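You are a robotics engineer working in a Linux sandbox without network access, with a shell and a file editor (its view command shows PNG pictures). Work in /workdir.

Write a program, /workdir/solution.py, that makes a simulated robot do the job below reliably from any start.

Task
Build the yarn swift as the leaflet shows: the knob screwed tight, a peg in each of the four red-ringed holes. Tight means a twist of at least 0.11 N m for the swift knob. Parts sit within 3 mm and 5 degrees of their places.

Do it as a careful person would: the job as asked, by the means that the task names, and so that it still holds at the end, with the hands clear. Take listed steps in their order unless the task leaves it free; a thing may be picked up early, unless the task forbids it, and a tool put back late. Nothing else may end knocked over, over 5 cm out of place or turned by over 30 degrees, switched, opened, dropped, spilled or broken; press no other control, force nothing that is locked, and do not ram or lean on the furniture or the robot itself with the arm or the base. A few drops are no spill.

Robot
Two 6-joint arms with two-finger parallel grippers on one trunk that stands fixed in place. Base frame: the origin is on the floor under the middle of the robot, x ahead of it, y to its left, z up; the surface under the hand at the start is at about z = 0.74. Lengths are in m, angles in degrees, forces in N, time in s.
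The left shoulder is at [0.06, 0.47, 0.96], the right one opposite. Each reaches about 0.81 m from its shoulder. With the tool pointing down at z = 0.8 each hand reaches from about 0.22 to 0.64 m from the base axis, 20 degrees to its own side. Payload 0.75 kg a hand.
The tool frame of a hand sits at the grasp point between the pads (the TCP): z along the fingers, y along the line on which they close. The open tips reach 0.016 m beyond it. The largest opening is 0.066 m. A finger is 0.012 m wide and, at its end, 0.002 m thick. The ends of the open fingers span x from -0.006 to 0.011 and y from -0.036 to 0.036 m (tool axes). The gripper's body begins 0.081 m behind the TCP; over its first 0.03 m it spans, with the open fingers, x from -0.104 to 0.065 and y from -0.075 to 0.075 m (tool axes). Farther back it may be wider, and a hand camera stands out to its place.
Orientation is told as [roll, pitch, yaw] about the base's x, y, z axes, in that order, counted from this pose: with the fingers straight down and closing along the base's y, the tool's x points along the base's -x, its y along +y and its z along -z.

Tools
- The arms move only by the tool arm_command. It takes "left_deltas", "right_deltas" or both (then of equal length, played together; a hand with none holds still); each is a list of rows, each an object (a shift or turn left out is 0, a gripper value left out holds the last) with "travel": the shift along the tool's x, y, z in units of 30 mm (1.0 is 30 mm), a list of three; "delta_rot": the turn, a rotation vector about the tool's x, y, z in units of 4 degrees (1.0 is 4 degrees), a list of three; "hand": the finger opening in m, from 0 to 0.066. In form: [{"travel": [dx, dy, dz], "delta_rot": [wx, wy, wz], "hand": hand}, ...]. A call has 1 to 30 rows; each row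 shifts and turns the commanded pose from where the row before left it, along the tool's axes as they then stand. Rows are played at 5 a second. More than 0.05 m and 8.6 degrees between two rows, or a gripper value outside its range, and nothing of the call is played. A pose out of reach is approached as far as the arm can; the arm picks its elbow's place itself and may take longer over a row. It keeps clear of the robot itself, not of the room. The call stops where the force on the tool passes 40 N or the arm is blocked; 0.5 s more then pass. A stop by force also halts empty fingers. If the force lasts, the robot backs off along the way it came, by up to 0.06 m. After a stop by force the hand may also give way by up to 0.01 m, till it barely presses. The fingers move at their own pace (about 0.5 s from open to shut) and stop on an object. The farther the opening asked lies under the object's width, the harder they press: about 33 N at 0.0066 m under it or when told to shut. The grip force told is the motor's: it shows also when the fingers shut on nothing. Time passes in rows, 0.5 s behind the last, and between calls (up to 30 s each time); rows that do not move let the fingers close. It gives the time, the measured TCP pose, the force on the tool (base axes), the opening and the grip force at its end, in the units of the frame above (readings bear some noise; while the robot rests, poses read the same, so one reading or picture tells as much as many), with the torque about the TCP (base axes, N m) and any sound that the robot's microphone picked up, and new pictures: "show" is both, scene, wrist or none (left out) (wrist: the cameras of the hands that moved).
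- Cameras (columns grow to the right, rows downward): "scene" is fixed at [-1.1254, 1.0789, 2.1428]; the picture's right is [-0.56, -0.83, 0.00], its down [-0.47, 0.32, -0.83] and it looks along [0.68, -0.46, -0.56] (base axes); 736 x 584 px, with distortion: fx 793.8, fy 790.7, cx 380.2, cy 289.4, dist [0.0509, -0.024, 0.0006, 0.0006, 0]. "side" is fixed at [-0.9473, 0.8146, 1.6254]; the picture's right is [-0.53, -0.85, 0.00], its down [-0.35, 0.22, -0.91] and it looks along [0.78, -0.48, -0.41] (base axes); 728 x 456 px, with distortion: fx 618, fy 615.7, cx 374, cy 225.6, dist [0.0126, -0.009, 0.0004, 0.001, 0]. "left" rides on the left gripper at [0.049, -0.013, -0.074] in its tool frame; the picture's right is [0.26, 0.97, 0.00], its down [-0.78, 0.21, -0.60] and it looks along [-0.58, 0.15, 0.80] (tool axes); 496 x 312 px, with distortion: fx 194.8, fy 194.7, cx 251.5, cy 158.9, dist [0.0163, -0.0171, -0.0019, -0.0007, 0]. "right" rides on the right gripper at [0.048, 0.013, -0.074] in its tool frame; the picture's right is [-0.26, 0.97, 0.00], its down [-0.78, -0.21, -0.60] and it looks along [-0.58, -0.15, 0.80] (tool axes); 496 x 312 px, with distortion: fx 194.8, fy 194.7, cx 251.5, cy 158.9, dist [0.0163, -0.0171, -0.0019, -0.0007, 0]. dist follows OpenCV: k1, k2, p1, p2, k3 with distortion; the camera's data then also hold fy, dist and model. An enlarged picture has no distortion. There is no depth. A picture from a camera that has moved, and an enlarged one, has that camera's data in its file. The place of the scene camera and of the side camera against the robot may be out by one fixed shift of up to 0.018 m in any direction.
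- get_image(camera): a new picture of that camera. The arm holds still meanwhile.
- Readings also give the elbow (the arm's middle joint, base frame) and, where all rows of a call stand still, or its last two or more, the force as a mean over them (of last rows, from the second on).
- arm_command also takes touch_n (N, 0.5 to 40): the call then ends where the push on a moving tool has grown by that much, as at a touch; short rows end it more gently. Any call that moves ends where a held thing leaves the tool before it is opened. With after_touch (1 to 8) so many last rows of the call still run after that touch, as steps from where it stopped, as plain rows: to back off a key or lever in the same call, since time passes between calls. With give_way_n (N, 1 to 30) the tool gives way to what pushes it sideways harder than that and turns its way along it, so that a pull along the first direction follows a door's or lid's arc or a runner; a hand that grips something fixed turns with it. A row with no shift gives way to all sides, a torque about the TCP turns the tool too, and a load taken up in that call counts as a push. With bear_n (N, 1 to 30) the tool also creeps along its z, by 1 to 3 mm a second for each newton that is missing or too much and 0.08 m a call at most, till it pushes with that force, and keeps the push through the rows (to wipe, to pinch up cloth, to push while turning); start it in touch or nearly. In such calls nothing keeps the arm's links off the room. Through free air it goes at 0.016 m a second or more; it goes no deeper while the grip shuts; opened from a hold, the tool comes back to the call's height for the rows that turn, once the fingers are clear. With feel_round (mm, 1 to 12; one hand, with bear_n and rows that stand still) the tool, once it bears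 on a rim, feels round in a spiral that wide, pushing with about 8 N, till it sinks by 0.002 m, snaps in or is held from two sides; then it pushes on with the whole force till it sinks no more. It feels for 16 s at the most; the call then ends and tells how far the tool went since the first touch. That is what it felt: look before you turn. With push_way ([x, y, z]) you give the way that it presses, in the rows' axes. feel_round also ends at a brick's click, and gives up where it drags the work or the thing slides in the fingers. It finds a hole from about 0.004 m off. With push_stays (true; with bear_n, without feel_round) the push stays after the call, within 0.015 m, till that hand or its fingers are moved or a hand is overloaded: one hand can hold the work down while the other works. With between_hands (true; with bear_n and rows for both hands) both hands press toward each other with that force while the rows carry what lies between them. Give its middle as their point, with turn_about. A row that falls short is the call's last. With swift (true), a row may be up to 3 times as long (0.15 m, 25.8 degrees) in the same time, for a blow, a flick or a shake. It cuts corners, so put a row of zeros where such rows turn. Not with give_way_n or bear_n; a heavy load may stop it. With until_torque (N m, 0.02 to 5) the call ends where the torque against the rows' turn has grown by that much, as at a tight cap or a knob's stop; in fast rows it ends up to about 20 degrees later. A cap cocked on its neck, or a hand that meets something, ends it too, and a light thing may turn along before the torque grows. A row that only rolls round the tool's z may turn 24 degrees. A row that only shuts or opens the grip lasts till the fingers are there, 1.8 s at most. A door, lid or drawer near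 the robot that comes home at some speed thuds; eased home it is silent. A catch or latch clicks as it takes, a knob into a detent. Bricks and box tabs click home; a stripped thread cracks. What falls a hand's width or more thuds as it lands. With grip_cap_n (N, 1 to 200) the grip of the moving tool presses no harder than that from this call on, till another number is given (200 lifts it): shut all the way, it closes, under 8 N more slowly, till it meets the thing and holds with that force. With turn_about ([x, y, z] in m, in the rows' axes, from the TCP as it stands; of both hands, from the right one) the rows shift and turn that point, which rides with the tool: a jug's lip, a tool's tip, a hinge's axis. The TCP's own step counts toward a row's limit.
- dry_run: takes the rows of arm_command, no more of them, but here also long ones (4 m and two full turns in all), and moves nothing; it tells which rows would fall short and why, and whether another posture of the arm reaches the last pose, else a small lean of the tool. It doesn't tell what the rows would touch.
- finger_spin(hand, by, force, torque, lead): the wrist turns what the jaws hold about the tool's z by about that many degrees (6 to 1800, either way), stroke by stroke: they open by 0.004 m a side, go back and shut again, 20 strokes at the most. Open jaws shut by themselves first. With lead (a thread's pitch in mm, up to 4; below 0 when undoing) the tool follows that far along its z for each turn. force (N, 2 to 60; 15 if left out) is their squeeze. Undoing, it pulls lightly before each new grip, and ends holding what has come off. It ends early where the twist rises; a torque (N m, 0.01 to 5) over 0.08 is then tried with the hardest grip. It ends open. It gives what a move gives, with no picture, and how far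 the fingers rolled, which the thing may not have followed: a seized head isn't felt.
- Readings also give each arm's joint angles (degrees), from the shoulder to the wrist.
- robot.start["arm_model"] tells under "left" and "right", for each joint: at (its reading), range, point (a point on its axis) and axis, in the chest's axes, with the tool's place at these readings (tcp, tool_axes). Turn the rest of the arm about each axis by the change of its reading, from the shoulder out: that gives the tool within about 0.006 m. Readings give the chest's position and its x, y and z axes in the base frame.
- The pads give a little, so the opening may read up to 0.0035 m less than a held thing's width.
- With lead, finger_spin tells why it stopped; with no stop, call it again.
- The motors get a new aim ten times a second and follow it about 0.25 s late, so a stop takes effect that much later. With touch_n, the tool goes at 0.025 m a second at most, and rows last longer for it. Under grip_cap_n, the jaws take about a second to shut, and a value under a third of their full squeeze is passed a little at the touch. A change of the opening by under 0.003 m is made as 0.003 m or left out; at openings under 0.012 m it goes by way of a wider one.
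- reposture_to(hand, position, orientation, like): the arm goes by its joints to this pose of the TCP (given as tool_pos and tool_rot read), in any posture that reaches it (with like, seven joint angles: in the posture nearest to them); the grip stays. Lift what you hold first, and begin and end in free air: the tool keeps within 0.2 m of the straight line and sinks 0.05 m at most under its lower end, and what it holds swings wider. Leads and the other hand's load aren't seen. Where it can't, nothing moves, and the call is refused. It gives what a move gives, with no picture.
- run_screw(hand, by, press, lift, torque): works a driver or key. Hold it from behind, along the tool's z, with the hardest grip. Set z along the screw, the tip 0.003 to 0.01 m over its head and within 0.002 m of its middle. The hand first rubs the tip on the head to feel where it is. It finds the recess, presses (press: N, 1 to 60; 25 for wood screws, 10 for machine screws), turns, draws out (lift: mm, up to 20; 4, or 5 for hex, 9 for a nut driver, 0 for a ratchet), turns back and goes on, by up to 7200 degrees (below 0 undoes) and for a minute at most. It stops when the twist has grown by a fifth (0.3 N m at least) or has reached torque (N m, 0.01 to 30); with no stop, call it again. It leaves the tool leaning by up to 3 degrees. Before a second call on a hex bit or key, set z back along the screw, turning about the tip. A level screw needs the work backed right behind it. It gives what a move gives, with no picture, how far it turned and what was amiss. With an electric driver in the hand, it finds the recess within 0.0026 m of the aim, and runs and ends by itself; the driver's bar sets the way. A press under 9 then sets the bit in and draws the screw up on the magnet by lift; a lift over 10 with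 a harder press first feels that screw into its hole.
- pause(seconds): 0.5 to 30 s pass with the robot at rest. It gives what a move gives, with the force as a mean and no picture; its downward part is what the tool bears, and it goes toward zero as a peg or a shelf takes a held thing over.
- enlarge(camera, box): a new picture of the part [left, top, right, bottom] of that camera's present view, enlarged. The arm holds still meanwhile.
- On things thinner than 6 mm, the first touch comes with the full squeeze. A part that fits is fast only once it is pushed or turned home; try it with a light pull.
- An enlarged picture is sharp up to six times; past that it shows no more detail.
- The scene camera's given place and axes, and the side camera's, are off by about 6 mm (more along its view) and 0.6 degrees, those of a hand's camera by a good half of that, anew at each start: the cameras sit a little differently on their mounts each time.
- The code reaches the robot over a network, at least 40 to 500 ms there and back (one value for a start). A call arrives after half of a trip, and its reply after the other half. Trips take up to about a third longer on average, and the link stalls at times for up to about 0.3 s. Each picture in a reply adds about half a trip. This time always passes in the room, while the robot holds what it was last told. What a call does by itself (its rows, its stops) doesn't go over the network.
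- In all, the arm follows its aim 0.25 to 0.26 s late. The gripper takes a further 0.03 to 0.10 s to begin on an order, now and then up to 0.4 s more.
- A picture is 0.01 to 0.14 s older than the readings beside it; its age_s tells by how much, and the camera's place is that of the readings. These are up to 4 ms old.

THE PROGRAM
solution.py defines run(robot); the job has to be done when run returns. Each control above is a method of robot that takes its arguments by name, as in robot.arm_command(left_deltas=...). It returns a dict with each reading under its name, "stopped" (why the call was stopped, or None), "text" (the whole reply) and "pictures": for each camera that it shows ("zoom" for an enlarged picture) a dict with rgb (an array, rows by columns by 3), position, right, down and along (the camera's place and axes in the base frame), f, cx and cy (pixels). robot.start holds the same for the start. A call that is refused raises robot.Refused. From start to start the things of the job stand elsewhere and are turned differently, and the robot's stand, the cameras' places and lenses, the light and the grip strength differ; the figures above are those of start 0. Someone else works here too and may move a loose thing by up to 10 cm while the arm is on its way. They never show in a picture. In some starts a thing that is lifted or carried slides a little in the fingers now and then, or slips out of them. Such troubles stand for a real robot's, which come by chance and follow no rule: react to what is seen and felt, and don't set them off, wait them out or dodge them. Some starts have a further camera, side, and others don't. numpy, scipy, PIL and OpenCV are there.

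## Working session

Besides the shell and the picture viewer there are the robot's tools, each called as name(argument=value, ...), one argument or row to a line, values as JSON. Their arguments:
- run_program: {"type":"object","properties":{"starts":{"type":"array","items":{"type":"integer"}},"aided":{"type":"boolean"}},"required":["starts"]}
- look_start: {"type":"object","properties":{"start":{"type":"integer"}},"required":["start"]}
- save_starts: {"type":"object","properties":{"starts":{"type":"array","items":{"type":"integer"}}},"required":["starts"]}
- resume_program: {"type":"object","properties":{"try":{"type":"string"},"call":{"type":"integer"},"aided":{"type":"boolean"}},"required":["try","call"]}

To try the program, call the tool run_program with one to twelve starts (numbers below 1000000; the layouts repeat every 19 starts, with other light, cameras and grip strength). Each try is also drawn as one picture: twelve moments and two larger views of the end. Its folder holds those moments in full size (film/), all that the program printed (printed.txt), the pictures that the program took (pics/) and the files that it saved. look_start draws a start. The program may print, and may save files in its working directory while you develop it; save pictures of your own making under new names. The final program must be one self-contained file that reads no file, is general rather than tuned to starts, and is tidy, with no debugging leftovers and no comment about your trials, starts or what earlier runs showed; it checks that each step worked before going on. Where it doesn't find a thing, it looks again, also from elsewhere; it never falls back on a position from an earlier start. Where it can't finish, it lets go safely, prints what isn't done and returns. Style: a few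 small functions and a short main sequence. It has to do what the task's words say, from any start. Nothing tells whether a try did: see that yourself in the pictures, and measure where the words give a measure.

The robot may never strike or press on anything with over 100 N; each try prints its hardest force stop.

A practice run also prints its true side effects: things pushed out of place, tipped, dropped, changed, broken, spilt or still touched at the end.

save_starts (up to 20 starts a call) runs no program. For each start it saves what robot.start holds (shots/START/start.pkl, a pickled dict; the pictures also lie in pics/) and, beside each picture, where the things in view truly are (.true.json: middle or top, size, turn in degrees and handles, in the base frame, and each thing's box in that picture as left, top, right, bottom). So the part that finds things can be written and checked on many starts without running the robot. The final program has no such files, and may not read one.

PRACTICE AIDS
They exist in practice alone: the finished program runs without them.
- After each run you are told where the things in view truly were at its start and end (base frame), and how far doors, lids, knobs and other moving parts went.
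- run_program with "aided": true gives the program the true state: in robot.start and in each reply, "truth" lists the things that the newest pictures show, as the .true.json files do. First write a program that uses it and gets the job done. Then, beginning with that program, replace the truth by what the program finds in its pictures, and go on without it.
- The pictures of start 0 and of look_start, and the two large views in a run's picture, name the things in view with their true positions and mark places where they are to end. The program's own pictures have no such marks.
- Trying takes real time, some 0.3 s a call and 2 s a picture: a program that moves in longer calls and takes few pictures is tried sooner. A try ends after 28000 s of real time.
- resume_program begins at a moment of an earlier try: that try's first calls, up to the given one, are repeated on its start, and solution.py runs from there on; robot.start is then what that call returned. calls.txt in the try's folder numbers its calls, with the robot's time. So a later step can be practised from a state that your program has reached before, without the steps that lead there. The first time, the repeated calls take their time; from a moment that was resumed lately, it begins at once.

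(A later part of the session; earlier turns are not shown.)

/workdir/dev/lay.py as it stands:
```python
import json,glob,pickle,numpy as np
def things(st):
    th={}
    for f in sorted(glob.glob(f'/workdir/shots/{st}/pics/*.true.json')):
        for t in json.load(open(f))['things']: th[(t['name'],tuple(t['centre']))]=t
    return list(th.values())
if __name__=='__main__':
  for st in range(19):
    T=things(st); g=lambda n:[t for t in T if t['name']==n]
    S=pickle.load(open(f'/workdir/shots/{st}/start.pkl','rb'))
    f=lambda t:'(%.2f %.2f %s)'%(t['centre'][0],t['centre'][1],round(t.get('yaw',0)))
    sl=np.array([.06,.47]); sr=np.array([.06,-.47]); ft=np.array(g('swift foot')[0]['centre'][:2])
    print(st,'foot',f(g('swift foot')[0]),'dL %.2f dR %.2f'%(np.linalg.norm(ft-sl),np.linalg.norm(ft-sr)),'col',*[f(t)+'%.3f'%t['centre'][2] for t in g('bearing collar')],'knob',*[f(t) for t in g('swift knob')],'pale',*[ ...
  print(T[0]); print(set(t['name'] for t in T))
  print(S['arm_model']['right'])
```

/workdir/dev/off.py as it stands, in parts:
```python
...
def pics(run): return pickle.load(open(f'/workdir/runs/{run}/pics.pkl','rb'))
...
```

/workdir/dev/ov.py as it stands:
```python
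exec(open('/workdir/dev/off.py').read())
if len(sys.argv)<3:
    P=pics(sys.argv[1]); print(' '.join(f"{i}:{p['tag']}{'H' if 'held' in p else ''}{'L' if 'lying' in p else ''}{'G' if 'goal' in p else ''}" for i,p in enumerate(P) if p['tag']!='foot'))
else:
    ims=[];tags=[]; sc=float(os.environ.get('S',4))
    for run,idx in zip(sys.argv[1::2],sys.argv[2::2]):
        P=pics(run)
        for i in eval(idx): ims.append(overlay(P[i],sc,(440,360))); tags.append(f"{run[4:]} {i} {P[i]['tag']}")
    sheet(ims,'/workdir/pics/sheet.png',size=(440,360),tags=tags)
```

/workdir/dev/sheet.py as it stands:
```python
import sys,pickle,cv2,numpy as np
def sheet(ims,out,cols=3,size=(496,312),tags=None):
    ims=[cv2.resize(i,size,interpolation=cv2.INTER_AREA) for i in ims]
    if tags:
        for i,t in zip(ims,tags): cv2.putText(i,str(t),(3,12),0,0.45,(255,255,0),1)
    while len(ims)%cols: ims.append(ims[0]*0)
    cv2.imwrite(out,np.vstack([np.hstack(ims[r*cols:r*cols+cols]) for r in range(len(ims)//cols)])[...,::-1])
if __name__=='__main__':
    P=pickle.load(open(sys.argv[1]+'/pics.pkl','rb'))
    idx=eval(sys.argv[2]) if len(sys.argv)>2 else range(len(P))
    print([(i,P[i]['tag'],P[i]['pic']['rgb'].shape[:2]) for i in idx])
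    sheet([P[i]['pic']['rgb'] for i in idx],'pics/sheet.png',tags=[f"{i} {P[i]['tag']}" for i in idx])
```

```bash
cd /workdir
awk '/== knob/,0' runs/017_start3/log.txt | awk '/^held knob/,0' | head -52 | cut -c1-165 | awk 'NR<7 || NR>22'
```

```text
held knob 0.59 0.76 [ 0.15  0.16 -0.46] [-0.03  0.   -0.  ] [ 0.4  0.1 22.3]
   r 31 729.6 at [420.7 -36.8 851.4] yaw 50.9 tilt [1.1 1.1] lag [ -4.5  -3.  -10.9] [-0.2 -0.4 -1.4  0.1  0.4 -0.3] F [-6.0, -6.9, 0.4] open 0.0301  
   r 1 730.9 at [422.5 -34.8 846. ] yaw 50.9 tilt [0.7 0.6] lag [-2.7 -1.  -8.3] [-0.2 -0.5 -0.7  0.1  0.4 -0.2] F [2.1, 0.7, 1.9] open 0.0301  
held knob 0.57 0.7 [-0.21  0.01  0.13] [-0.03  0.    0.  ] [ 0.6  0.1 22.2]
foot at 0.18 0.61 [434.5 -40.3 740. ] yaw 57.1 tilt [0. 0.]
   r 1 732.3 at [428.8 -38.5 842. ] yaw 50.8 tilt [0.8 0.8] lag [ -5.5  -1.1 -12.4] [-0.4 -0.7 -1.1  0.2  0.4 -0.6] F [-6.7, -8.0, 0.2] open 0.0301  
   r 24 762.4 at [437.  -40.2 831.8] yaw 50.7 tilt [-0.7 -1.2] lag [-1.3 -0.1 -5.3] [-0.1 -0.1 -0.9 -0.1  1.  -0.2] F [-5.6, -5.1, 5.4] open 0.0298  
   r 24 768.2 at [435.8 -41.8 831.5] yaw 50.7 tilt [-0.4 -1. ] lag [-2.5 -1.8 -5.6] [-0.   0.2 -1.5 -0.1  1.  -0. ] F [-7.0, -6.6, 5.4] open 0.0298  
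   r 24 774.1 at [435.2 -41.8 831.7] yaw 51.0 tilt [-0.3 -0.9] lag [-3.2 -1.8 -5.4] [-0.1  0.1 -1.3 -0.1  0.6  0.2] F [-6.4, -5.5, 5.2] open 0.0298  
   r 24 779.9 at [435.4 -41.9 831.6] yaw 50.8 tilt [-0.4 -0.9] lag [-3.  -1.9 -5.5] [-0.1  0.2 -1.5 -0.1  0.9  0. ] F [-6.3, -7.6, 4.4] open 0.0298  
   r 1 781.2 at [435.5 -41.8 831.6] yaw 50.8 tilt [-0.4 -0.9] lag [-2.9 -1.8 -3.5] [-0.1  0.3 -1.3 -0.1  0.5  0. ] F [-4.0, -5.7, 6.8] open 0.0298  
   r 24 787.0 at [435.8 -42.1 831.5] yaw 51.0 tilt [-0.5 -1.1] lag [-2.5 -2.1 -3.6] [-0.   0.5 -1.6 -0.1  0.9  0.2] F [-6.7, -9.1, 7.5] open 0.0298  
held knob 0.53 0.81 [-0.13  0.12  0.37] [-0.  0. -0.] [ 0.7  0.2 21.9]
SEAT knob nudge 0 left 11.5 11.8 off [-0.84 -1.92] F 7.5
   r 1 788.4 at [436.3 -41.6 831.6] yaw 51.0 tilt [-0.6 -1.2] lag [ -4.   -4.6 -23.4] [ 0.  -1.9 -0.8  0.   0.4  0. ] F [8.4, 9.8, -1.1] open 0.0298  
   r 3 790.1 at [435.  -43.3 837.3] yaw 51.0 tilt [-0.2 -0.8] lag [ -5.4  -6.3 -30. ] [ 0.  -2.1 -1.7  0.   0.9  0.1] F [0.7, 0.5, -3.4] open 0.0298  
   r 2 791.5 at [432.1 -42.8 842.3] yaw 51.0 tilt [1.  0.8] lag [ -3.1  -2.9 -11.5] [-0.  -0.5 -1.3 -0.   0.6  0. ] F [-7.2, -8.3, 0.0] open 0.0298  
held knob 0.56 0.79 [ 0.08 -0.07 -0.08] [-0.02  0.   -0.  ] [ 0.6  0.1 21.9]
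foot at 0.17 0.46 [438.4 -43.2 740. ] yaw 57.1 tilt [ 0. -0.]
   r 1 793.1 at [434.2 -42.8 842.8] yaw 51.0 tilt [0.9 0.7] lag [ -5.5  -2.2 -11.1] [-0.3 -0.5 -1.1 -0.   0.2 -0.2] F [-7.8, -7.3, 0.2] open 0.0298  
   r 1 794.3 at [439.  -42.8 840.5] yaw 51.2 tilt [0.6 0.2] lag [ -3.8  -1.4 -13.3] [-0.2 -1.  -0.6 -0.1  0.3  0.1] F [3.3, 4.2, 1.1] open 0.0298  
   r 1 795.5 at [437.4 -44.6 836.5] yaw 51.1 tilt [0.9 0.5] lag [ -4.6  -2.2 -17.4] [-0.2 -1.6 -0.3 -0.1 -0.   0.2] F [5.8, 5.7, 1.2] open 0.0298  
   r 1 796.8 at [437.4 -45.1 832.7] yaw 50.9 tilt [0.7 0.5] lag [ -5.4  -3.4 -21.2] [-0.2 -1.6 -1.  -0.   0.4 -0. ] F [4.1, 3.5, -1.4] open 0.0298  
   r 1 798.0 at [437.5 -45.  833. ] yaw 50.9 tilt [0.7 0.5] lag [ -6.   -4.4 -20.9] [-0.1 -1.5 -1.1 -0.   0.1 -0. ] F [-1.7, -1.9, -2.1] open 0.0298  
   r 1 799.2 at [438.4 -44.2 832.8] yaw 50.9 tilt [0.5 0.2] lag [ -5.8  -4.7 -21.1] [-0.1 -1.4 -1.3 -0.   0.3 -0. ] F [1.9, 3.2, -1.3] open 0.0298  
   r 1 800.4 at [438.8 -43.8 833. ] yaw 50.9 tilt [0.3 0.1] lag [ -5.2  -4.4 -18.9] [-0.1 -1.4 -0.8 -0.  -0.  -0. ] F [1.3, 2.5, -0.7] open 0.0298  
   r 1 801.6 at [439.1 -43.3 833.1] yaw 50.9 tilt [ 0.2 -0.1] lag [ -4.   -3.8 -18.8] [-0.  -1.7 -0.3 -0.  -0.1 -0. ] F [4.6, 4.7, 0.3] open 0.0298  
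   r 1 802.9 at [438.8 -43.4 832.3] yaw 50.9 tilt [ 0.2 -0.1] lag [ -3.3  -3.2 -19.6] [-0.  -2.   0.1 -0.  -0.3 -0. ] F [5.2, 7.0, -1.3] open 0.0298  
   r 1 804.1 at [438.6 -43.7 831.5] yaw 50.8 tilt [ 0.2 -0.1] lag [ -2.8  -2.9 -20.4] [-0.  -2.2  0.3  0.  -0.3 -0.1] F [9.3, 9.5, 1.1] open 0.0298  
   r 1 805.3 at [438.6 -43.8 831.5] yaw 50.9 tilt [ 0.1 -0.2] lag [ -2.8  -3.  -18.3] [-0.  -1.9  0.1  0.  -0.1 -0.1] F [8.0, 9.4, 1.8] open 0.0298  
   r 1 806.6 at [438.6 -43.7 831.4] yaw 50.9 tilt [ 0.  -0.3] lag [ -2.8  -2.9 -16.4] [-0.  -1.7  0.1  0.  -0.2 -0.1] F [7.2, 7.5, 2.2] open 0.0298  
   r 1 807.8 at [438.8 -43.5 831.4] yaw 51.0 tilt [-0.1 -0.4] lag [ -2.6  -2.7 -14.4] [-0.  -1.6  0.2  0.  -0.4  0. ] F [5.6, 6.7, 4.6] open 0.0298  
   r 1 809.0 at [439.  -43.2 831.4] yaw 51.0 tilt [-0.3 -0.7] lag [ -2.4  -2.5 -12.5] [-0.  -1.1 -0.3  0.   0.   0. ] F [5.8, 6.7, 6.2] open 0.0298  
   r 24 814.9 at [438.9 -43.8 832.4] yaw 51.0 tilt [-0.3 -0.7] lag [ -2.5  -3.  -11.5] [ 0.  -0.9 -0.4  0.   0.   0.1] F [-7.9, -7.3, 0.1] open 0.0298  
   r 1 816.1 at [438.9 -43.8 831.5] yaw 51.0 tilt [-0.2 -0.6] lag [ -2.5  -3.  -10.4] [ 0.  -1.  -0.1  0.  -0.4  0.1] F [-7.0, -7.6, -0.1] open 0.0298  
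   r 1 817.3 at [439.1 -43.4 831.5] yaw 51.0 tilt [-0.3 -0.7] lag [-2.3 -2.7 -8.4] [ 0.  -0.9  0.   0.  -0.5  0.1] F [-6.2, -7.6, 2.6] open 0.0298  
```

```bash
cd /workdir && awk '/== peg 1/,0' runs/017_start5/log.txt | awk '/^grip/,0' | grep -B6 -A8 -m1 "^held peg" | cut -c1-165;  awk '/== peg 1/,0' runs/017_start5/log.txt | grep -vE "^   " | cut -c1-150 | head -24; python3 dev/ov.py 017_start5 | tr ' ' '\n' | tail -32 | tr '\n' ' '; echo; python3 dev/ov.py 017_start3 | tr ' ' '\n' | grep knob | tr '\n' ' '
```

```text
   r 1 839.1 at [ 416.8 -393.1  812.5] yaw 62.1 tilt [ -7.1 -12.9] lag [7.8 5.  0.2] [ 0.2 -1.2  1.7 -2.5 -0.8  3.3] F [-0.8, -1.0, 1.9] open 0.0318  
   r 1 840.3 at [ 417.2 -392.9  811.7] yaw 62.1 tilt [ -7.1 -12.9] lag [8.2 5.2 1.4] [ 0.2 -1.   1.9 -2.3 -1.1  3.1] F [0.2, -0.7, 2.2] open 0.0318  
   r 1 841.6 at [ 417.3 -393.   809.5] yaw 62.1 tilt [ -7.1 -12.9] lag [8.3 5.  1.2] [ 0.2 -1.1  1.9 -2.3 -1.1  3.1] F [-0.9, 0.3, 2.5] open 0.0318  
   r 0 842.8 at [ 417.2 -392.7  809.4] yaw 61.9 tilt [ -7.1 -13. ] lag [8.2 5.3 1.1] [ 0.2 -1.1  1.8 -2.5 -1.   3.2] F [0.6, 0.0, 3.1] open 0.0147  
   r 1 844.1 at [ 430.3 -385.9  819.3] yaw 63.5 tilt [ -8.3 -14.6] lag [ 3.1  5.6 -5.7] [-0.  -1.9  1.4 -2.1 -1.   2.9] F [-1.0, 0.6, -1.3] open 0.0147  
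   r 8 846.8 at [ 430. -386.  850.] yaw 63.7 tilt [ -8.  -14.8] lag [  2.8   5.5 -10. ] [ 0.1 -2.6  1.2 -2.6 -0.5  3.5] F [1.6, 0.9, -4.7] open 0.0147  
held peg 0.37 0.27 [ 7.58 -0.05 -4.81] [-0.08  0.   -0.  ] [ 8.9  1.4 63.2]
TROUBLE the peg does not sit right in the hand 846.8
   r 1 848.3 at [ 436.5 -385.7  866.6] yaw 63.6 tilt [-10.4 -15. ] lag [-1.7 -0.8  0.1] [ 0.   0.3 -0.4  0.2  0.1 -0.2] F [1.6, -0.4, -2.1] open 0.0147  
   r 12 851.8 at [ 438.4 -384.9  925.7] yaw 63.6 tilt [-10.6 -15. ] lag [ 0.1 -0.  -0.7] [-0.   0.  -0.2  0.   0.4 -0. ] F [1.1, 0.9, -3.8] open 0.0147  
   r 7 854.3 at [ 424.  -392.4  860.6] yaw 61.9 tilt [ -8.7 -13.3] lag [ 6.8  0.3 11.2] [ 0.1  1.2  0.8 -0.1 -0.4  0.1] F [0.5, 0.2, 2.6] open 0.0147  
   r 1 855.5 at [ 417.5 -393.3  856.3] yaw 61.9 tilt [ -7.9 -13.1] lag [ 5.9 -0.2  6.9] [ 0.2  0.7  0.5 -0.4  0.1  0.4] F [4.3, 1.1, -0.7] open 0.0147  
   r 1 856.8 at [ 418.4 -393.6  852. ] yaw 61.8 tilt [ -7.9 -12.9] lag [ 7.2 -0.8 10.3] [ 0.2  1.1  0.8  0.1 -0.2 -0.1] F [0.1, 0.4, 2.8] open 0.0147  
   r 1 858.1 at [ 418.  -392.5  845.1] yaw 61.8 tilt [ -7.3 -12.8] lag [ 7.8 -0.4 10. ] [ 0.1  0.9  1.1  0.4 -0.5 -0.5] F [0.7, -0.6, 1.9] open 0.0147  
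   r 1 859.3 at [ 417.4 -393.   840.6] yaw 61.7 tilt [ -7.4 -12.7] lag [ 7.8 -0.8 10.5] [ 0.1  1.1  0.9  0.6 -0.3 -0.9] F [0.6, 0.5, 2.8] open 0.0147  
== peg 1 493.1 745.2 1095
lying swift 0.7 0.54 [416.9 -30.6 781.8] yaw 3.9 tilt [0.1 0.2]
foot at 0.44 0.64 [417.9 -29.9 740.1] yaw 56.9 tilt [ 0.1 -0. ]
by -37.0
lying swift 0.74 0.56 [417.5 -30.3 781.8] yaw -32.8 tilt [-0. -0.]
foot at 0.34 0.57 [418.1 -29.9 739.9] yaw 56.9 tilt [ 0. -0.]
by -0.3
tray 0.7 0.92 [ 501.2 -344.9  740.2] yaw 7.6 tilt [-0. -0.]
grip [ 416.6 -391.5  810.2] yaw 62.4 tilt [ -6.9 -13.1] 6.3
lying peg 0.81 0.85 [ 416.2 -392.   750.8] yaw 62.4 tilt [-0.  0.]
held peg 0.37 0.27 [ 7.58 -0.05 -4.81] [-0.08  0.   -0.  ] [ 8.9  1.4 63.2]
TROUBLE the peg does not sit right in the hand 846.8
lying swift 0.73 0.53 [417.1 -30.2 781.8] yaw -122.9 tilt [-0.1 -0. ]
foot at 0.36 0.61 [417.6 -29.7 739.8] yaw 56.9 tilt [ 0. -0.]
by -0.3
tray 0.74 0.89 [ 514.7 -346.9  740.2] yaw 10.1 tilt [-0. -0.]
grip [ 432.2 -397.2  810.2] yaw 61.1 tilt [ -7.2 -13. ] 6.2
lying peg 0.63 0.33 [ 418.9 -396.8  750.3] yaw 61.1 tilt [0. 0.]
TROUBLE the peg is not where it was 932.4
lying swift 0.74 0.56 [417.  -30.3 781.7] yaw -122.8 tilt [-0. -0.]
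foot at 0.35 0.6 [417.4 -29.7 739.9] yaw 56.9 tilt [ 0. -0.]
by -0.3
tray 0.75 0.89 [ 514.6 -346.8  740.3] yaw 10.1 tilt [-0. -0.]
grip [ 432.2 -397.   810.3] yaw 61.1 tilt [ -7.2 -13. ] 6.2
46:knobL 47:knobH 48:knobHLG 49:knobH 50:peg 1L 51:peg 1L 52:peg 1L 53:peg 1L 54:peg 1H 55:peg 1L 56:peg 1L 57:peg 1L 58:peg 1L 59:peg 1L 60:peg 1L 61:peg 1L 62:peg 1L 63:peg 1L 
45:knobL 46:knobL 47:knobL 48:knobL 49:knobL 50:knobL 51:knobL 52:knobL 53:knobH 54:knobHLG 55:knobH 56:knobHLG 57:knobH 58:knobHLG 59:knobH 60:knobL 61:knob 62:knobL 63:knob 64:knobL 65:knob 66:knobL 67:knobL 68:knobL 69:knobL 70:knobL 71:knobL 72:knobL 73:knobL 74:knobL 75:knobL 76:knobL 77:knobL 78:knobL 
```

```bash
cd /workdir && awk '/== pale arm/,0' runs/017_start3/log.txt | grep -vE "^   " | cut -c1-150 | head -64; S=5 python3 dev/ov.py 017_start3 "[54,55,56,57,58,59]"
```

```text
== pale arm 87.4 235.2 287
foot at 0.65 0.91 [420.  -30.8 740. ] yaw -34.4 tilt [ 0.1 -0.1]
find pale arm 0.86 [534.1 368.1 744. ] yaw 1.5 tilt [0. 0.]
lying pale arm 0.64 0.9 [529.8 368.7 746.8] yaw 1.4 tilt [ 0.1 -0. ]
lying pale arm 0.62 0.92 [529.2 368.4 747.1] yaw 1.4 tilt [0.2 0. ]
held pale arm 0.57 0.88 [ 0.64  0.33 -1.06] [ 0.02 -0.09  0.15] [-18.4   0.4  28.7]
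held pale arm 0.47 0.87 [ 0.54  0.05 -0.27] [0.   0.07 0.02] [-18.8   0.4  29.1]
foot at 0.17 0.49 [420.3 -31.2 739.4] yaw -34.5 tilt [-0.1 -0. ]
held pale arm 0.45 0.79 [0.67 0.11 5.19] [-0.05 -8.77  0.45] [-21.    0.5  24.3]
SEAT pale arm nudge 0 left 0.1 5.3 off [-0.33  0.77] F -1.3
held pale arm 0.47 0.85 [ 0.12  0.04 -0.26] [ 0.07 -0.05 -0.02] [-21.1   0.6  24.6]
foot at 0.16 0.43 [420.  -28.5 739.3] yaw -34.4 tilt [-0. -0.]
held pale arm 0.51 0.86 [-0.06 -0.05  0.25] [ 0.03  0.11 -0.04] [-21.    0.5  24.3]
SEAT pale arm nudge -0.0015 left -0.8 -0.5 off [-0.37 -0.88] F 1.9
== dark arm 370.3 239.8 491
lying pale arm 0.46 0.8 [420.3 -29.2 782.1] yaw -0.1 tilt [ 0. -0.]
find dark arm 0.76 [530.  433.9 744. ] yaw 1.5 tilt [0. 0.]
lying dark arm 0.55 0.86 [529.8 434.5 744.6] yaw 1.4 tilt [0. 0.]
lying dark arm 0.57 0.89 [528.7 434.5 745.3] yaw 1.4 tilt [ 0. -0.]
held dark arm 0.32 0.63 [6.91 1.21 4.38] [-0.03  1.44  0.38] [-26.7  -1.3  26. ]
held dark arm 0.48 0.69 [-2.19  1.02 -2.56] [ 0.03 -0.73 -0.31] [-23.9  -0.3  27.7]
lying pale arm 0.51 0.55 [416.7 -27.1 782.6] yaw 0.2 tilt [-0.2  0. ]
held dark arm 0.49 0.83 [2.8  0.74 7.  ] [  0.03 -14.16  -0.12] [-28.6   0.5  21.9]
SEAT dark arm nudge 0 left 12.2 19.2 off [ 1.35 -0.86] F 6.3
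held dark arm 0.53 0.88 [-5.77  0.03 -0.23] [ 0.04 -0.72 -0.09] [-22.9   0.5  21.8]
lying pale arm 0.35 0.58 [421.5 -28.  781.8] yaw -0.2 tilt [0.1 0. ]
held dark arm 0.55 0.85 [ 0.58 -0.1   1.01] [ 0.01 -1.35 -0.13] [-23.5   0.4  20.8]
SEAT dark arm nudge -0.0015 left 5.6 6.6 off [2.37 0.43] F 8.8
== joint 507.6 239.8 716
lying swift 0.61 0.5 [429.8 -33.5 782. ] yaw 2.5 tilt [-0.  -0.1]
foot at 0.38 0.65 [425.1 -34.1 740.3] yaw 57.3 tilt [ 0.2 -0. ]
PRESS 2.1 8.6
PRESS 1.8 6.5
== knob 511.8 608.1 928
lying swift 0.66 0.84 [425.2 -33.1 781.8] yaw 3.7 tilt [ 0.1 -0.1]
foot at 0.42 0.7 [424.9 -34.1 740.2] yaw 57.3 tilt [ 0.2 -0. ]
find knob 0.78 [ 241. -263.  744.] yaw -0.0 tilt [0. 0.]
find knob 0.61 [ 241. -205.  744.] yaw -0.0 tilt [0. 0.]
find knob 0.92 [ 461. -286.  744.] yaw -0.0 tilt [0. 0.]
lying knob 0.99 0.97 [ 466.4 -287.9  743.7] yaw 0.0 tilt [-0. -0.]
lying swift 0.71 0.6 [425.6 -34.8 781.9] yaw 54.2 tilt [ 0.1 -0. ]
foot at 0.33 0.6 [424.8 -34.  740.2] yaw 57.2 tilt [0. 0.]
tray 0.87 0.92 [ 455.1 -315.1  740.1] yaw 6.3 tilt [ 0. -0.]
grip [ 466.4 -287.9  766.2] yaw -85.9 tilt [-0. -0.] 5.1
lying knob 0.99 0.79 [ 467.8 -288.4  743.6] yaw -85.9 tilt [0. 0.]
held knob 0.59 0.76 [ 0.15  0.16 -0.46] [-0.03  0.   -0.  ] [ 0.4  0.1 22.3]
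held knob 0.57 0.7 [-0.21  0.01  0.13] [-0.03  0.    0.  ] [ 0.6  0.1 22.2]
foot at 0.18 0.61 [434.5 -40.3 740. ] yaw 57.1 tilt [0. 0.]
held knob 0.53 0.81 [-0.13  0.12  0.37] [-0.  0. -0.] [ 0.7  0.2 21.9]
SEAT knob nudge 0 left 11.5 11.8 off [-0.84 -1.92] F 7.5
held knob 0.56 0.79 [ 0.08 -0.07 -0.08] [-0.02  0.   -0.  ] [ 0.6  0.1 21.9]
foot at 0.17 0.46 [438.4 -43.2 740. ] yaw 57.1 tilt [ 0. -0.]
held knob 0.53 0.91 [-0.15  0.1   0.24] [-0.  0. -0.] [ 0.8  0.2 21.7]
SEAT knob nudge -0.0015 left 11.5 11.7 off [-0.58  0.03] F 8.3
held knob 0.57 0.83 [ 0.12 -0.08 -0.13] [-0.02  0.   -0.  ] [ 0.6  0.1 21.8]
foot at 0.17 0.42 [444.7 -47.  740.2] yaw 57.1 tilt [ 0. -0.]
held knob 0.54 0.76 [ 0.02  0.03 -0.  ] [-0.  0. -0.] [ 0.6  0.2 21.8]
SEAT knob nudge 0.0015 left -0.6 -0.6 off [ 1.04 -1.25] F 2.2
stroke [449.1 -45.7 819.1] yaw -83.8 tilt [-0.1 -0.7] 0.02 0.0298 135 None
TROUBLE the knob is not on the spindle 888.3
lying swift 0.7 0.58 [416.7 -38.6 781.9] yaw -25.1 tilt [0. 0.]
foot at 0.18 0.33 [413.4 -40.2 740. ] yaw 59.6 tilt [-0. -0.]
TROUBLE something is in the way of the fingers 922.2
lying swift 0.71 0.46 [415.6 -35.9 781.9] yaw -25.3 tilt [0.  0.1]
```

View /workdir/pics/sheet.png

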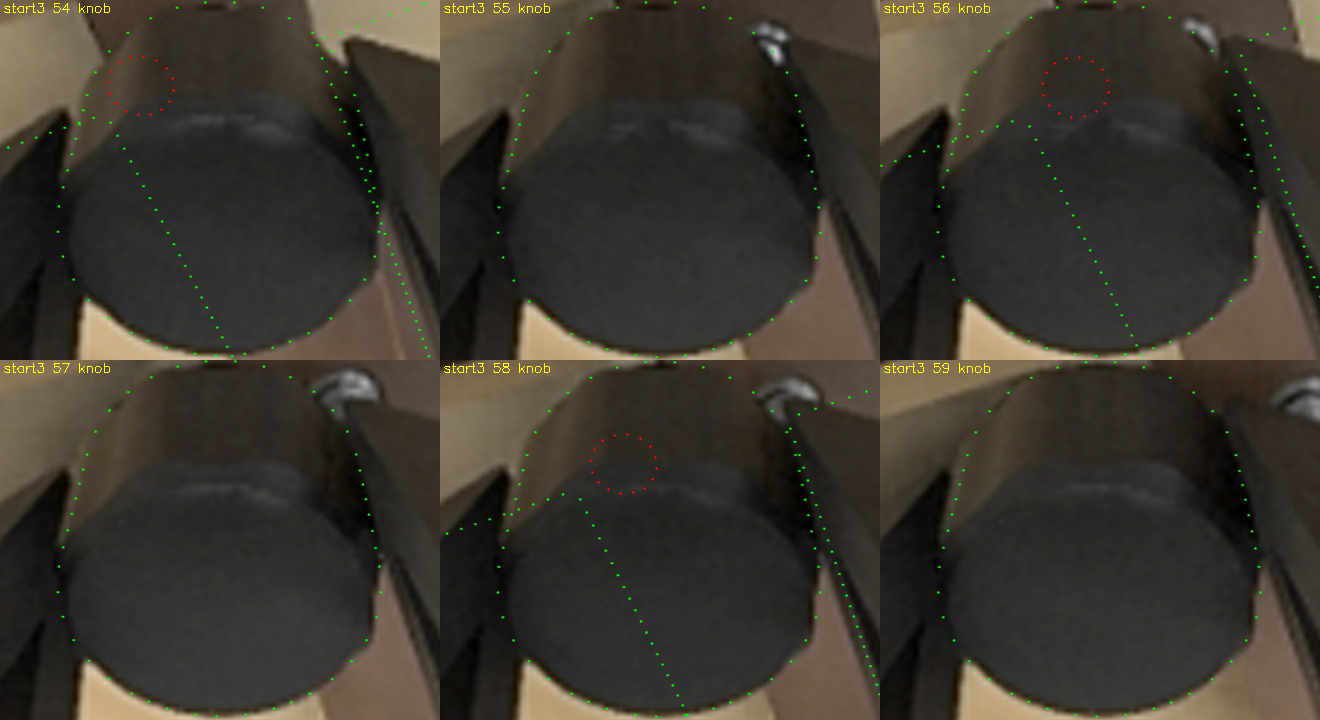

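```bash
cd /workdir && cat > dev/t7.py <<'E'
exec(open('/workdir/dev/off.py').read())
runs=['016_start0','016_start14']+[f'017_start{k}' for k in (1,2,3,5,9,14,16,18)]
for r in runs:
    P=pics(r)
    for i,p in enumerate(P):
        if 'goal' in p and 'lying' in p and not p['tag'].startswith('peg'):
            n,T,_=p['lying']
            prev=[q['lying'][1] for q in P[:i] if 'lying' in q and q['lying'][0]==n and q['side']==p['side'] and 'goal' not in q]
            nxt=P[i+1]
            seat=nxt['held'][1] if 'held' in nxt else None
            if not prev: prev=[_]
            print(r,i,p['tag'],n,'hover-pre',((T-prev[-1])[:2,3]*1000).round(1),'part-pre',None if seat is None else ((seat-prev[-1])[:2,3]*1000).round(1),'z',None if seat is None else round((seat[2,3]-p['goal'][2,3])*1000,1))
E
python3 dev/t7.py
```

```text
016_start0 24 collar foot hover-pre [ 1. -0.] part-pre [ 1.3 -1.2] z -0.2
016_start0 31 pale arm foot hover-pre [ 0.7 -0.1] part-pre [-0.9 -1. ] z 0.6
016_start0 39 dark arm pale arm hover-pre [-2.4  1.6] part-pre [0.9 0.5] z 7.9
016_start0 56 knob swift hover-pre [-3.4 -1.3] part-pre [-6.7 -4.7] z 9.9
016_start14 24 collar foot hover-pre [-0.3 -0. ] part-pre [-0.4  0.6] z -0.0
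016_start14 31 pale arm foot hover-pre [-0.4 -0.3] part-pre [-1.2 -0.5] z 1.5
016_start14 39 dark arm pale arm hover-pre [-2.6  2. ] part-pre [-3.5  3.5] z 13.4
016_start14 41 dark arm pale arm hover-pre [-4.1  5.1] part-pre [-4.9  8.6] z 11.9
016_start14 51 dark arm pale arm hover-pre [-3.   1.5] part-pre [-5.4  2.3] z 12.9
016_start14 53 dark arm pale arm hover-pre [-6.   5.5] part-pre [-6.9  6.8] z 12.9
016_start14 62 knob swift hover-pre [-1.  -0.5] part-pre [-1.7  0.6] z 5.7
017_start1 26 collar foot hover-pre [0.5 0. ] part-pre [ 0.4 -0.4] z -0.2
017_start1 33 pale arm foot hover-pre [ 0.4 -0. ] part-pre [ 0.2 -0.6] z 4.5
017_start1 50 knob foot hover-pre [-0.7  0.3] part-pre [-1.4 -1.3] z 6.7
017_start2 27 collar foot hover-pre [-0.1  0.2] part-pre [-1.  -0.1] z 0.1
017_start2 34 pale arm foot hover-pre [ 0.7 -0.4] part-pre [ 2.  -1.9] z 3.2
017_start3 24 collar foot hover-pre [ 0.  -0.6] part-pre [-0.6 -0.2] z -0.5
017_start3 31 pale arm foot hover-pre [ 0.3 -0.4] part-pre [-0.3  0.8] z 5.6
017_start3 33 pale arm foot hover-pre [-0.1  2.3] part-pre [-0.7  1.8] z -0.2
017_start3 40 dark arm pale arm hover-pre [-3.6  2.1] part-pre [-5.2  1.8] z 19.3
017_start3 42 dark arm pale arm hover-pre [1.2 1.2] part-pre [ 1.3 -0.1] z 6.9
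017_start3 54 knob foot hover-pre [ 9.7 -6.3] part-pre [10.3 -8.1] z 11.5
017_start3 56 knob foot hover-pre [13.6 -9.2] part-pre [13.2 -9.5] z 11.5
017_start3 58 knob foot hover-pre [ 19.9 -13. ] part-pre [ 21.3 -13. ] z -0.6
017_start5 25 collar foot hover-pre [-0.2  0.4] part-pre [-1.  -1.4] z -1.3
017_start5 32 pale arm foot hover-pre [0.2 0. ] part-pre [-0.7  2. ] z 3.8
017_start5 39 dark arm pale arm hover-pre [-3.6  1.7] part-pre [-2.5  2.9] z 9.1
017_start5 48 knob foot hover-pre [0.4 1.3] part-pre [0.3 0.3] z 8.8
017_start9 43 collar foot hover-pre [0.1 0.3] part-pre [0.5 0.9] z -0.1
017_start9 50 pale arm foot hover-pre [-0.2 -0.1] part-pre [-0.2 -0.1] z -0.2
017_start9 57 dark arm pale arm hover-pre [-1.3  1.8] part-pre [-0.1  1.5] z 13.6
017_start14 24 collar foot hover-pre [-0.1  0.4] part-pre [-0.6 -0.2] z -0.1
017_start14 31 pale arm foot hover-pre [-0.6 -0.2] part-pre [-0.3 -1.1] z -0.1
017_start14 39 dark arm pale arm hover-pre [-2.8  1.8] part-pre [-4.7  3.3] z 11.9
017_start14 48 knob foot hover-pre [-0.8  0.3] part-pre [-0.1  2.4] z 9.6
017_start16 25 collar foot hover-pre [ 0.1 -0.3] part-pre [-0.3 -0.2] z -0.7
017_start16 32 pale arm foot hover-pre [ 0.  -0.1] part-pre [-0.7  0.7] z 4.6
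017_start16 34 pale arm foot hover-pre [-0.2  2.7] part-pre [-2.   2.8] z 0.5
017_start18 37 collar foot hover-pre [0.2 0.2] part-pre [-0.3  0.1] z 0.6
017_start18 44 pale arm foot hover-pre [-0.1 -0.2] part-pre [10.2 -2.5] z 12.5
017_start18 46 pale arm foot hover-pre [ 3.  -2.8] part-pre [ 0.8 -2.7] z 1.1
```

```bash
cd /workdir && for r in 017_start5 017_start14 016_start0; do echo "### $r"; awk '/== knob/,/== peg/' runs/$r/log.txt | grep -E "^(lying knob|held|SEAT|stroke|creep|TROUBLE|PRESS)" | cut -c1-110 | awk '/^creep/{printf "%s ",$2; next} {print}' | head -34; done;  awk '/== knob/,/== peg/' runs/017_start14/log.txt | grep -B9 -A6 "^SEAT" | cut -c1-160
```

```text
### 017_start5
lying knob 1.0 0.9 [ 476.1 -175.1  740. ] yaw 0.0 tilt [-0.  0.]
lying knob 0.98 0.65 [ 476.6 -174.7  737.3] yaw 15.4 tilt [0. 0.]
held knob 0.6 0.72 [-0.4  -0.78  0.94] [ 0.05 -0.   -0.01] [-0.6  0.1 20.5]
held knob 0.59 0.73 [-0.16  0.03  0.2 ] [ 0.08 -0.   -0.01] [-0.4  0.2 20.3]
held knob 0.55 0.62 [-0.05 -0.3  -0.04] [ 0.03 -0.   -0.  ] [-0.3 -0.1 20.4]
SEAT knob nudge 0 left 8.9 8.9 off [-1.02 -0.13] F 5.9
stroke [408.4 -21.9 823.7] yaw -83.9 tilt [-0.3  0.2] 0.1 0.0309 135 None
stroke [408.4 -21.2 823.1] yaw -84.1 tilt [-0.4  0.2] -0.01 0.0309 135 None
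stroke [408.4 -21.2 821.1] yaw -83.7 tilt [-0.4 -0.1] 0.06 0.0309 135 None
stroke [408.4 -21.7 822. ] yaw -83.9 tilt [-0.3  0.2] 0.05 0.0309 135 None
stroke [407.7 -22.3 819.3] yaw -84.3 tilt [-0.2  0.3] 0.03 0.0309 135 None
stroke [407.2 -20.7 819.6] yaw -84.1 tilt [-0.1  0.2] 0.03 0.0309 135 None
stroke [406.2 -21.1 819.3] yaw -83.9 tilt [0.1 0.2] 0.0 0.0309 135 None
stroke [406.4 -20.2 819.7] yaw -84.0 tilt [0.1 0.2] 0.05 0.0309 135 None
stroke [404.  -20.8 817.6] yaw -83.8 tilt [0.3 0.6] 0.02 0.0309 135 None
stroke [405.1 -22.5 818.6] yaw 166.7 tilt [0.3 0.8] -0.12 0.0309 -116 stopped in row 3 (right hand): the torqu
0.26 ### 017_start14
lying knob 0.92 0.84 [ 519.5 -332.7  742.6] yaw 0.0 tilt [-0. -0.]
lying knob 0.98 0.83 [ 518.3 -333.6  742.9] yaw -83.3 tilt [0. 0.]
held knob 0.59 0.77 [0.64 2.54 0.45] [ 0.02 -0.   -0.  ] [ 0.8 -0.2 20.6]
held knob 0.58 0.82 [-0.08  0.04 -0.01] [ 0.02 -0.    0.  ] [ 0.9 -0.2 20.6]
held knob 0.52 0.58 [-0.27 -0.02  0.31] [0.01 0.   0.  ] [ 1.2 -0.2 20.3]
SEAT knob nudge 0 left 9.4 9.7 off [1.78 0.51] F 5.9
stroke [426.9 -28.  827.1] yaw -86.0 tilt [ 0.  -0.5] -0.01 0.0307 135 None
stroke [425.7 -24.6 823.1] yaw -85.8 tilt [-0.3 -0.8] 0.04 0.0304 135 None
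stroke [425.9 -25.4 821.8] yaw -85.8 tilt [-0.2 -0.6] 0.0 0.0307 135 None
stroke [425.8 -24.5 821. ] yaw -85.6 tilt [-0.4 -0.6] 0.06 0.0307 135 None
stroke [424.1 -27.1 819.4] yaw -85.7 tilt [ 0.1 -0.3] 0.06 0.0307 135 None
stroke [423.6 -25.  819.5] yaw -85.5 tilt [ 0.1 -0.4] 0.05 0.0304 135 None
stroke [422.8 -26.  818.2] yaw -85.7 tilt [ 0.4 -0.1] 0.01 0.0307 135 None
stroke [422.5 -26.5 816.7] yaw -85.6 tilt [0.4 0.1] 0.02 0.0304 135 None
stroke [422.5 -24.1 818.6] yaw -85.2 tilt [ 0.3 -0.4] 0.08 0.0304 135 None
stroke [422.6 -24.7 822. ] yaw 164.7 tilt [ 0.4 -0.2] -0.09 0.0309 -116 stopped in row 3 (right hand): the tor
0.12 0.17 0.17 0.21 ### 016_start0
lying knob 0.66 0.42 [ 400.3 -228.5  744.4] yaw -0.0 tilt [0. 0.]
lying knob 0.62 0.34 [401.  -51.8 743.7] yaw -0.0 tilt [0. 0.]
lying knob 0.68 0.46 [ 394.2 -229.3  744.7] yaw 0.0 tilt [ 0. -0.]
TROUBLE the swift is not where it was 620.9
lying knob 1.0 0.68 [ 403.5 -162.   739.7] yaw -0.0 tilt [-0. -0.]
lying knob 1.0 0.9 [ 404.5 -162.4  736.3] yaw -18.1 tilt [-0.  0.]
held knob 0.59 0.8 [1.11 0.72 0.79] [-0.03  0.   -0.  ] [-1.6  0.5 21. ]
held knob 0.52 0.45 [ 5.92 -1.01 -6.07] [ 0.04 -0.   -0.  ] [-7.5 -0.6 27.1]
held knob 0.57 0.64 [-5.82  1.2   5.92] [-0.01  0.    0.  ] [-1.7  0.6 21.2]
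SEAT knob nudge 0 left 3.9 9.9 off [-4.53  0.91] F 6.1
stroke [404.  -33.4 829.2] yaw -76.6 tilt [ 0.6 -0.3] 0.01 0.0303 135 None
TROUBLE the knob is not on the spindle 729.1
stroke [415.9 -32.4 819.1] yaw -77.3 tilt [-0.4 -0.5] 0.01 0.03 135 None
stroke [415.8 -38.1 819.1] yaw -77.4 tilt [0.3 0.5] 0.06 0.03 135 None
stroke [414.8 -36.2 817.5] yaw -77.3 tilt [0.5 0.3] 0.03 0.03 135 None
stroke [413.7 -37.2 816.1] yaw -77.0 tilt [0.6 0.5] 0.05 0.03 135 None
stroke [412.8 -37.1 817.5] yaw -77.0 tilt [0.8 0.6] 0.03 0.03 135 None
stroke [413.  -35.4 819. ] yaw -77.0 tilt [0.6 0.5] 0.01 0.03 135 None
stroke [414.1 -37.  820.9] yaw 91.6 tilt [0.7 0.7] -0.11 0.03 -34 stopped in row 7 (right hand): the torque gr
0.13 0.21    r 1 670.2 at [425.1 -26.6 833.6] yaw 50.5 tilt [0.2 0.1] lag [ -0.9  -6.8 -14.1] [ 0.3 -1.1 -0.5  0.3 -0.3 -0.3] F [2.0, 1.8, 1.0] open 0.0307  
   r 1 671.6 at [425.  -26.1 830.5] yaw 50.8 tilt [ 0.2 -0.2] lag [ -1.1  -6.4 -15.2] [ 0.3 -1.1 -0.7  0.2 -0.  -0.1] F [5.2, 7.0, -0.5] open 0.0307  
   r 1 672.9 at [425.  -26.  830.5] yaw 50.8 tilt [ 0.1 -0.3] lag [ -1.1  -6.3 -13.3] [ 0.3 -0.9 -0.7  0.2 -0.1 -0.1] F [2.2, 2.0, 0.7] open 0.0307  
   r 1 674.3 at [425.3 -25.5 829. ] yaw 50.8 tilt [ 0.1 -0.4] lag [ -0.8  -5.8 -12.8] [ 0.2 -1.  -0.5  0.2 -0.2 -0.1] F [0.9, 1.4, 0.4] open 0.0307  
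   r 1 675.6 at [425.6 -25.2 829. ] yaw 50.8 tilt [-0.1 -0.6] lag [ -0.5  -5.5 -10.7] [ 0.2 -0.7 -0.7  0.2  0.  -0.1] F [2.5, 2.6, 0.2] open 0.0307  
   r 1 676.9 at [425.8 -24.8 828.3] yaw 50.8 tilt [-0.2 -0.7] lag [-0.3 -5.1 -9.4] [ 0.2 -0.7 -0.5  0.2 -0.1 -0.1] F [-0.7, -1.4, 0.5] open 0.0307  
   r 1 678.3 at [425.9 -24.7 828.1] yaw 50.8 tilt [-0.2 -0.8] lag [-0.2 -5.  -7.6] [ 0.2 -0.5 -0.5  0.2 -0.2 -0.1] F [-0.4, -0.9, 3.6] open 0.0307  
   r 1 679.6 at [426.  -24.8 828. ] yaw 50.8 tilt [-0.2 -0.8] lag [-0.1 -5.1 -5.7] [ 0.3 -0.4 -0.3  0.2 -0.5 -0.1] F [3.6, 2.2, 5.9] open 0.0307  
held knob 0.52 0.58 [-0.27 -0.02  0.31] [0.01 0.   0.  ] [ 1.2 -0.2 20.3]
SEAT knob nudge 0 left 9.4 9.7 off [1.78 0.51] F 5.9
stroke [426.9 -28.  827.1] yaw -86.0 tilt [ 0.  -0.5] -0.01 0.0307 135 None
   r 0 684.3 at [426.6 -28.  827.1] yaw -86.1 tilt [ 0.  -0.5] lag [ 0.6 -8.3 -6.6] [ 0.5 -0.1 -1.1  0.1 -0.3  0.4] F [0.3, -0.4, -1.0] open 0.0416  
   r 1 689.2 at [426.5 -25.8 824.1] yaw -176.5 tilt [-0.3 -0.9] lag [ 0.4 -6.2 -8.7] [ 0.4 -0.1 -1.4  0.2  0.6 -0.2] F [-0.4, -1.0, 4.4] open 0.0304  
stroke [425.7 -24.6 823.1] yaw -85.8 tilt [-0.3 -0.8] 0.04 0.0304 135 None
   r 0 694.7 at [425.6 -24.6 823.1] yaw -85.7 tilt [-0.5 -0.7] lag [-0.4 -4.9 -9.7] [ 0.2 -0.4 -1.1  0.3  0.5  0.4] F [2.4, 1.9, -0.7] open 0.0424  
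   r 1 699.5 at [424.6 -25.2 822.5] yaw -176.3 tilt [-0.2 -0.6] lag [-1.5 -5.6 -9.8] [ 0.2 -0.4 -1.2  0.2  0.3 -0.2] F [-2.7, -3.1, 3.7] open 0.0307  
```

```bash
cd /workdir && grep -vE "^   " runs/017_start18/log.txt | grep -v "^foot [0-9]" | cut -c1-150 | head -44; awk '/== pale arm/,0' runs/017_start18/log.txt | grep -B22 -m1 "^SEAT" | cut -c1-160 | grep "^   " | tail -14
```

```text
== foot 0.0 0.0 0
CAL left [416.1 101.9 740. ] yaw 33.7 tilt [0. 0.] [ 0.25 -0.12  0.07 -0.72 -1.63 -2.92] [ 1.  -1.3 -2.2] 6.4 9
foot at 0.71 0.96 [414.6 -30.3 739.7] yaw -34.7 tilt [ 0.  -0.2]
== collar 92.7 2.0 101
CAL right [406.  -31.5 740. ] yaw 53.7 tilt [0. 0.] [-0.64 -0.26 -0.08  1.8   1.66  0.21] [-0.  -3.1 -9.8] 10.6 9
tray 0.7 0.89 [ 357.9 -323.3  739.9] yaw 6.6 tilt [-0.  0.]
find collar 0.84 [ 407. -166.  744.] yaw -0.0 tilt [0. 0.]
lying collar 0.96 0.82 [ 404.  -169.5  744.5] yaw -0.0 tilt [-0. -0.]
grip [ 404.  -169.5  767. ] yaw 41.1 tilt [-0. -0.] 7.0
lying collar 0.27 0.1 [ 414.4 -184.   744.6] yaw 41.1 tilt [0. 0.]
TROUBLE the collar is not where it was 160.7
CAL right [405.9 -31.  740. ] yaw 54.1 tilt [0. 0.] [-0.61 -0.33 -0.01  1.77  1.58 -0.12] [-0.1 -3.6 -9.4] 9.0 9
tray 0.71 0.89 [ 358.  -323.7  739.8] yaw 6.9 tilt [-0.  0.]
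find collar 0.87 [ 452. -195.  744.] yaw -0.0 tilt [0. 0.]
lying collar 0.98 0.78 [ 448.8 -198.9  744.9] yaw 0.0 tilt [-0.  0.]
grip [ 448.8 -198.9  767.4] yaw 94.9 tilt [-0. -0.] 6.0
lying collar 0.98 0.83 [ 449.6 -198.6  741.4] yaw 94.9 tilt [-0. -0.]
held collar 0.33 0.69 [  0.4    0.91 -13.77] [-0.01  0.    0.  ] [-0.3 -0.2 35.4]
held collar 0.66 0.69 [-0.15  0.17  0.17] [-0.04  0.   -0.  ] [-0.2 -0.  35.2]
foot at 0.52 0.79 [406.2 -30.8 739.6] yaw 54.1 tilt [-0.   0.1]
held collar 0.61 0.58 [ 0.02 -0.04  0.17] [ 0.04  0.   -0.01] [-0.2 -0.1 35.1]
SEAT collar nudge 0 left 0.3 0.5 off [-0.44  0.25] F 3.5
== pale arm 97.9 331.0 373
foot at 0.7 0.94 [415.5 -29.9 739.9] yaw -34.7 tilt [ 0.  -0.2]
find pale arm 0.91 [437.9 374.1 744. ] yaw 2.0 tilt [0. 0.]
lying pale arm 0.64 0.85 [434.9 376.8 750.5] yaw 2.1 tilt [ 0.1 -0. ]
lying pale arm 0.63 0.9 [433.3 376.4 750.2] yaw 2.1 tilt [ 0.1 -0. ]
held pale arm 0.54 0.84 [-0.04  1.07 -1.95] [ 0.17 -0.2  -0.23] [-16.9   0.4  28. ]
held pale arm 0.47 0.74 [ 1.39  0.07 -0.52] [ 0.09  0.1  -0.05] [-18.1   0.5  28.9]
foot at 0.21 0.59 [415.4 -30.  738.9] yaw -34.9 tilt [-0.1 -0.1]
held pale arm 0.39 0.62 [9.9  0.13 9.92] [  0.04 -13.19   0.3 ] [-30.4   0.5  22.2]
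SEAT pale arm nudge 0 left 2.4 12.4 off [10.11 -2.51] F 8.7
held pale arm 0.46 0.76 [-9.02  0.01 -0.12] [ 0.02 -0.76 -0.15] [-21.4   0.5  21.8]
foot at 0.19 0.47 [418.4 -32.6 739.2] yaw -34.7 tilt [-0. -0.]
held pale arm 0.47 0.76 [-0.24 -0.14  0.67] [-0.03 -0.03 -0.03] [-21.2   0.4  21.2]
SEAT pale arm nudge -0.0015 left 0.3 1.0 off [-2.14 -0.27] F -1.7
TROUBLE the left arm cannot reach [ 0.4  -0.04  0.88] 492.4
foot at 0.61 0.78 [418.9 -32.9 740.1] yaw -34.6 tilt [-0.  -0.1]
find pale arm 0.41 [387.7 119.8 744. ] yaw 89.0 tilt [0. 0.]
find pale arm 0.43 [442.4 476.5 744. ] yaw 2.0 tilt [0. 0.]
find pale arm 0.4 [287.3  99.8 744. ] yaw 88.5 tilt [0. 0.]
find pale arm 0.38 [379.9 179.9 744. ] yaw 88.5 tilt [0. 0.]
find pale arm 0.69 [486. -64. 744.] yaw -0.0 tilt [0. 0.]
lying pale arm 0.2 0.39 [505.7 -59.9 739.2] yaw -0.3 tilt [0. 0.]
   l 1 433.6 at [390.1 -29.9 824.1] yaw 0.0 tilt [-16.3   0.2] lag [ -3.1   3.2 -10.8] [-0.  -0.9 -0.2 -0.3 -0.4  0.3] F [-0.4, -0.1, -0.1] open 0.0275  
   l 1 435.0 at [390.1 -29.9 824. ] yaw 0.0 tilt [-16.3   0.2] lag [ -2.7   3.8 -10.9] [ 0.  -0.8 -0.5 -0.2 -0.2  0.3] F [-5.5, 8.9, -0.7] open 0.0275  
   l 1 436.4 at [389.9 -30.1 822.7] yaw 0.1 tilt [-16.2   0.1] lag [ -2.7   4.  -10.1] [ 0.  -0.8 -0.2 -0.3 -0.6  0.3] F [-4.0, 6.5, 0.6] open 0.0275  
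   l 1 437.8 at [389.8 -30.9 821.7] yaw 0.2 tilt [-16.3   0.2] lag [-2.7  3.4 -9.2] [-0.  -0.8 -0.1 -0.3 -0.5  0.2] F [-3.1, 4.7, 0.0] open 0.0275  
   l 1 439.2 at [389.9 -31.7 821.1] yaw 0.2 tilt [-16.4   0.5] lag [-2.6  2.6 -7.8] [-0.  -0.6 -0.1 -0.4 -0.4  0.1] F [-1.5, 1.0, 2.3] open 0.0275  
   l 1 440.5 at [389.5 -32.  820.6] yaw 0.2 tilt [-16.4   0.5] lag [-3.   2.3 -6.3] [-0.1 -0.6  0.  -0.4 -0.7  0.2] F [-6.2, 8.5, 3.7] open 0.0275  
   l 1 442.0 at [389.6 -32.  820.7] yaw 0.6 tilt [-16.4   0.5] lag [-3.   2.3 -4.2] [-0.1 -0.4  0.1 -0.3 -0.9 -0.2] F [-1.8, 0.3, 7.0] open 0.0275  
   l 24 448.0 at [388.8 -32.4 811.3] yaw 0.2 tilt [-16.2   0. ] lag [ -3.8   2.  -13.5] [-0.2 -1.6  0.6 -0.3 -0.8  0. ] F [1.3, -4.7, -0.7] open 0.0275  
   l 1 449.6 at [388.9 -32.5 811.1] yaw 0.2 tilt [-16.2   0.1] lag [ -3.7   1.9 -11.7] [-0.2 -1.4  0.6 -0.3 -0.8  0.1] F [-2.1, 1.5, 0.6] open 0.0275  
   l 1 450.9 at [388.9 -32.5 810.9] yaw 0.2 tilt [-16.2   0.1] lag [-3.7  1.9 -9.9] [-0.2 -1.3  0.7 -0.4 -1.   0.2] F [-2.1, 2.7, 1.1] open 0.0275  
   l 1 452.3 at [389.5 -32.6 810.6] yaw 0.2 tilt [-16.3   0.3] lag [-3.1  1.7 -8.3] [-0.1 -1.1  0.6 -0.3 -0.9  0.1] F [-2.1, 2.4, 1.3] open 0.0275  
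   l 1 453.7 at [389.7 -33.  810. ] yaw 0.3 tilt [-16.3   0.5] lag [-2.9  1.3 -6.9] [-0.1 -0.9  0.6 -0.4 -0.9  0.1] F [-1.9, 0.0, 3.9] open 0.0275  
   l 1 455.1 at [389.9 -33.1 807.1] yaw 0.3 tilt [-16.3   0.5] lag [-2.7  1.2 -7.8] [-0.1 -1.   0.7 -0.4 -0.9  0.1] F [-2.7, 3.4, 3.6] open 0.0275  
   l 1 456.4 at [390.  -33.1 807. ] yaw 0.3 tilt [-16.4   0.5] lag [-2.6  1.2 -5.9] [-0.1 -0.9  0.7 -0.4 -1.   0.1] F [-0.5, -1.6, 8.7] open 0.0275  
```

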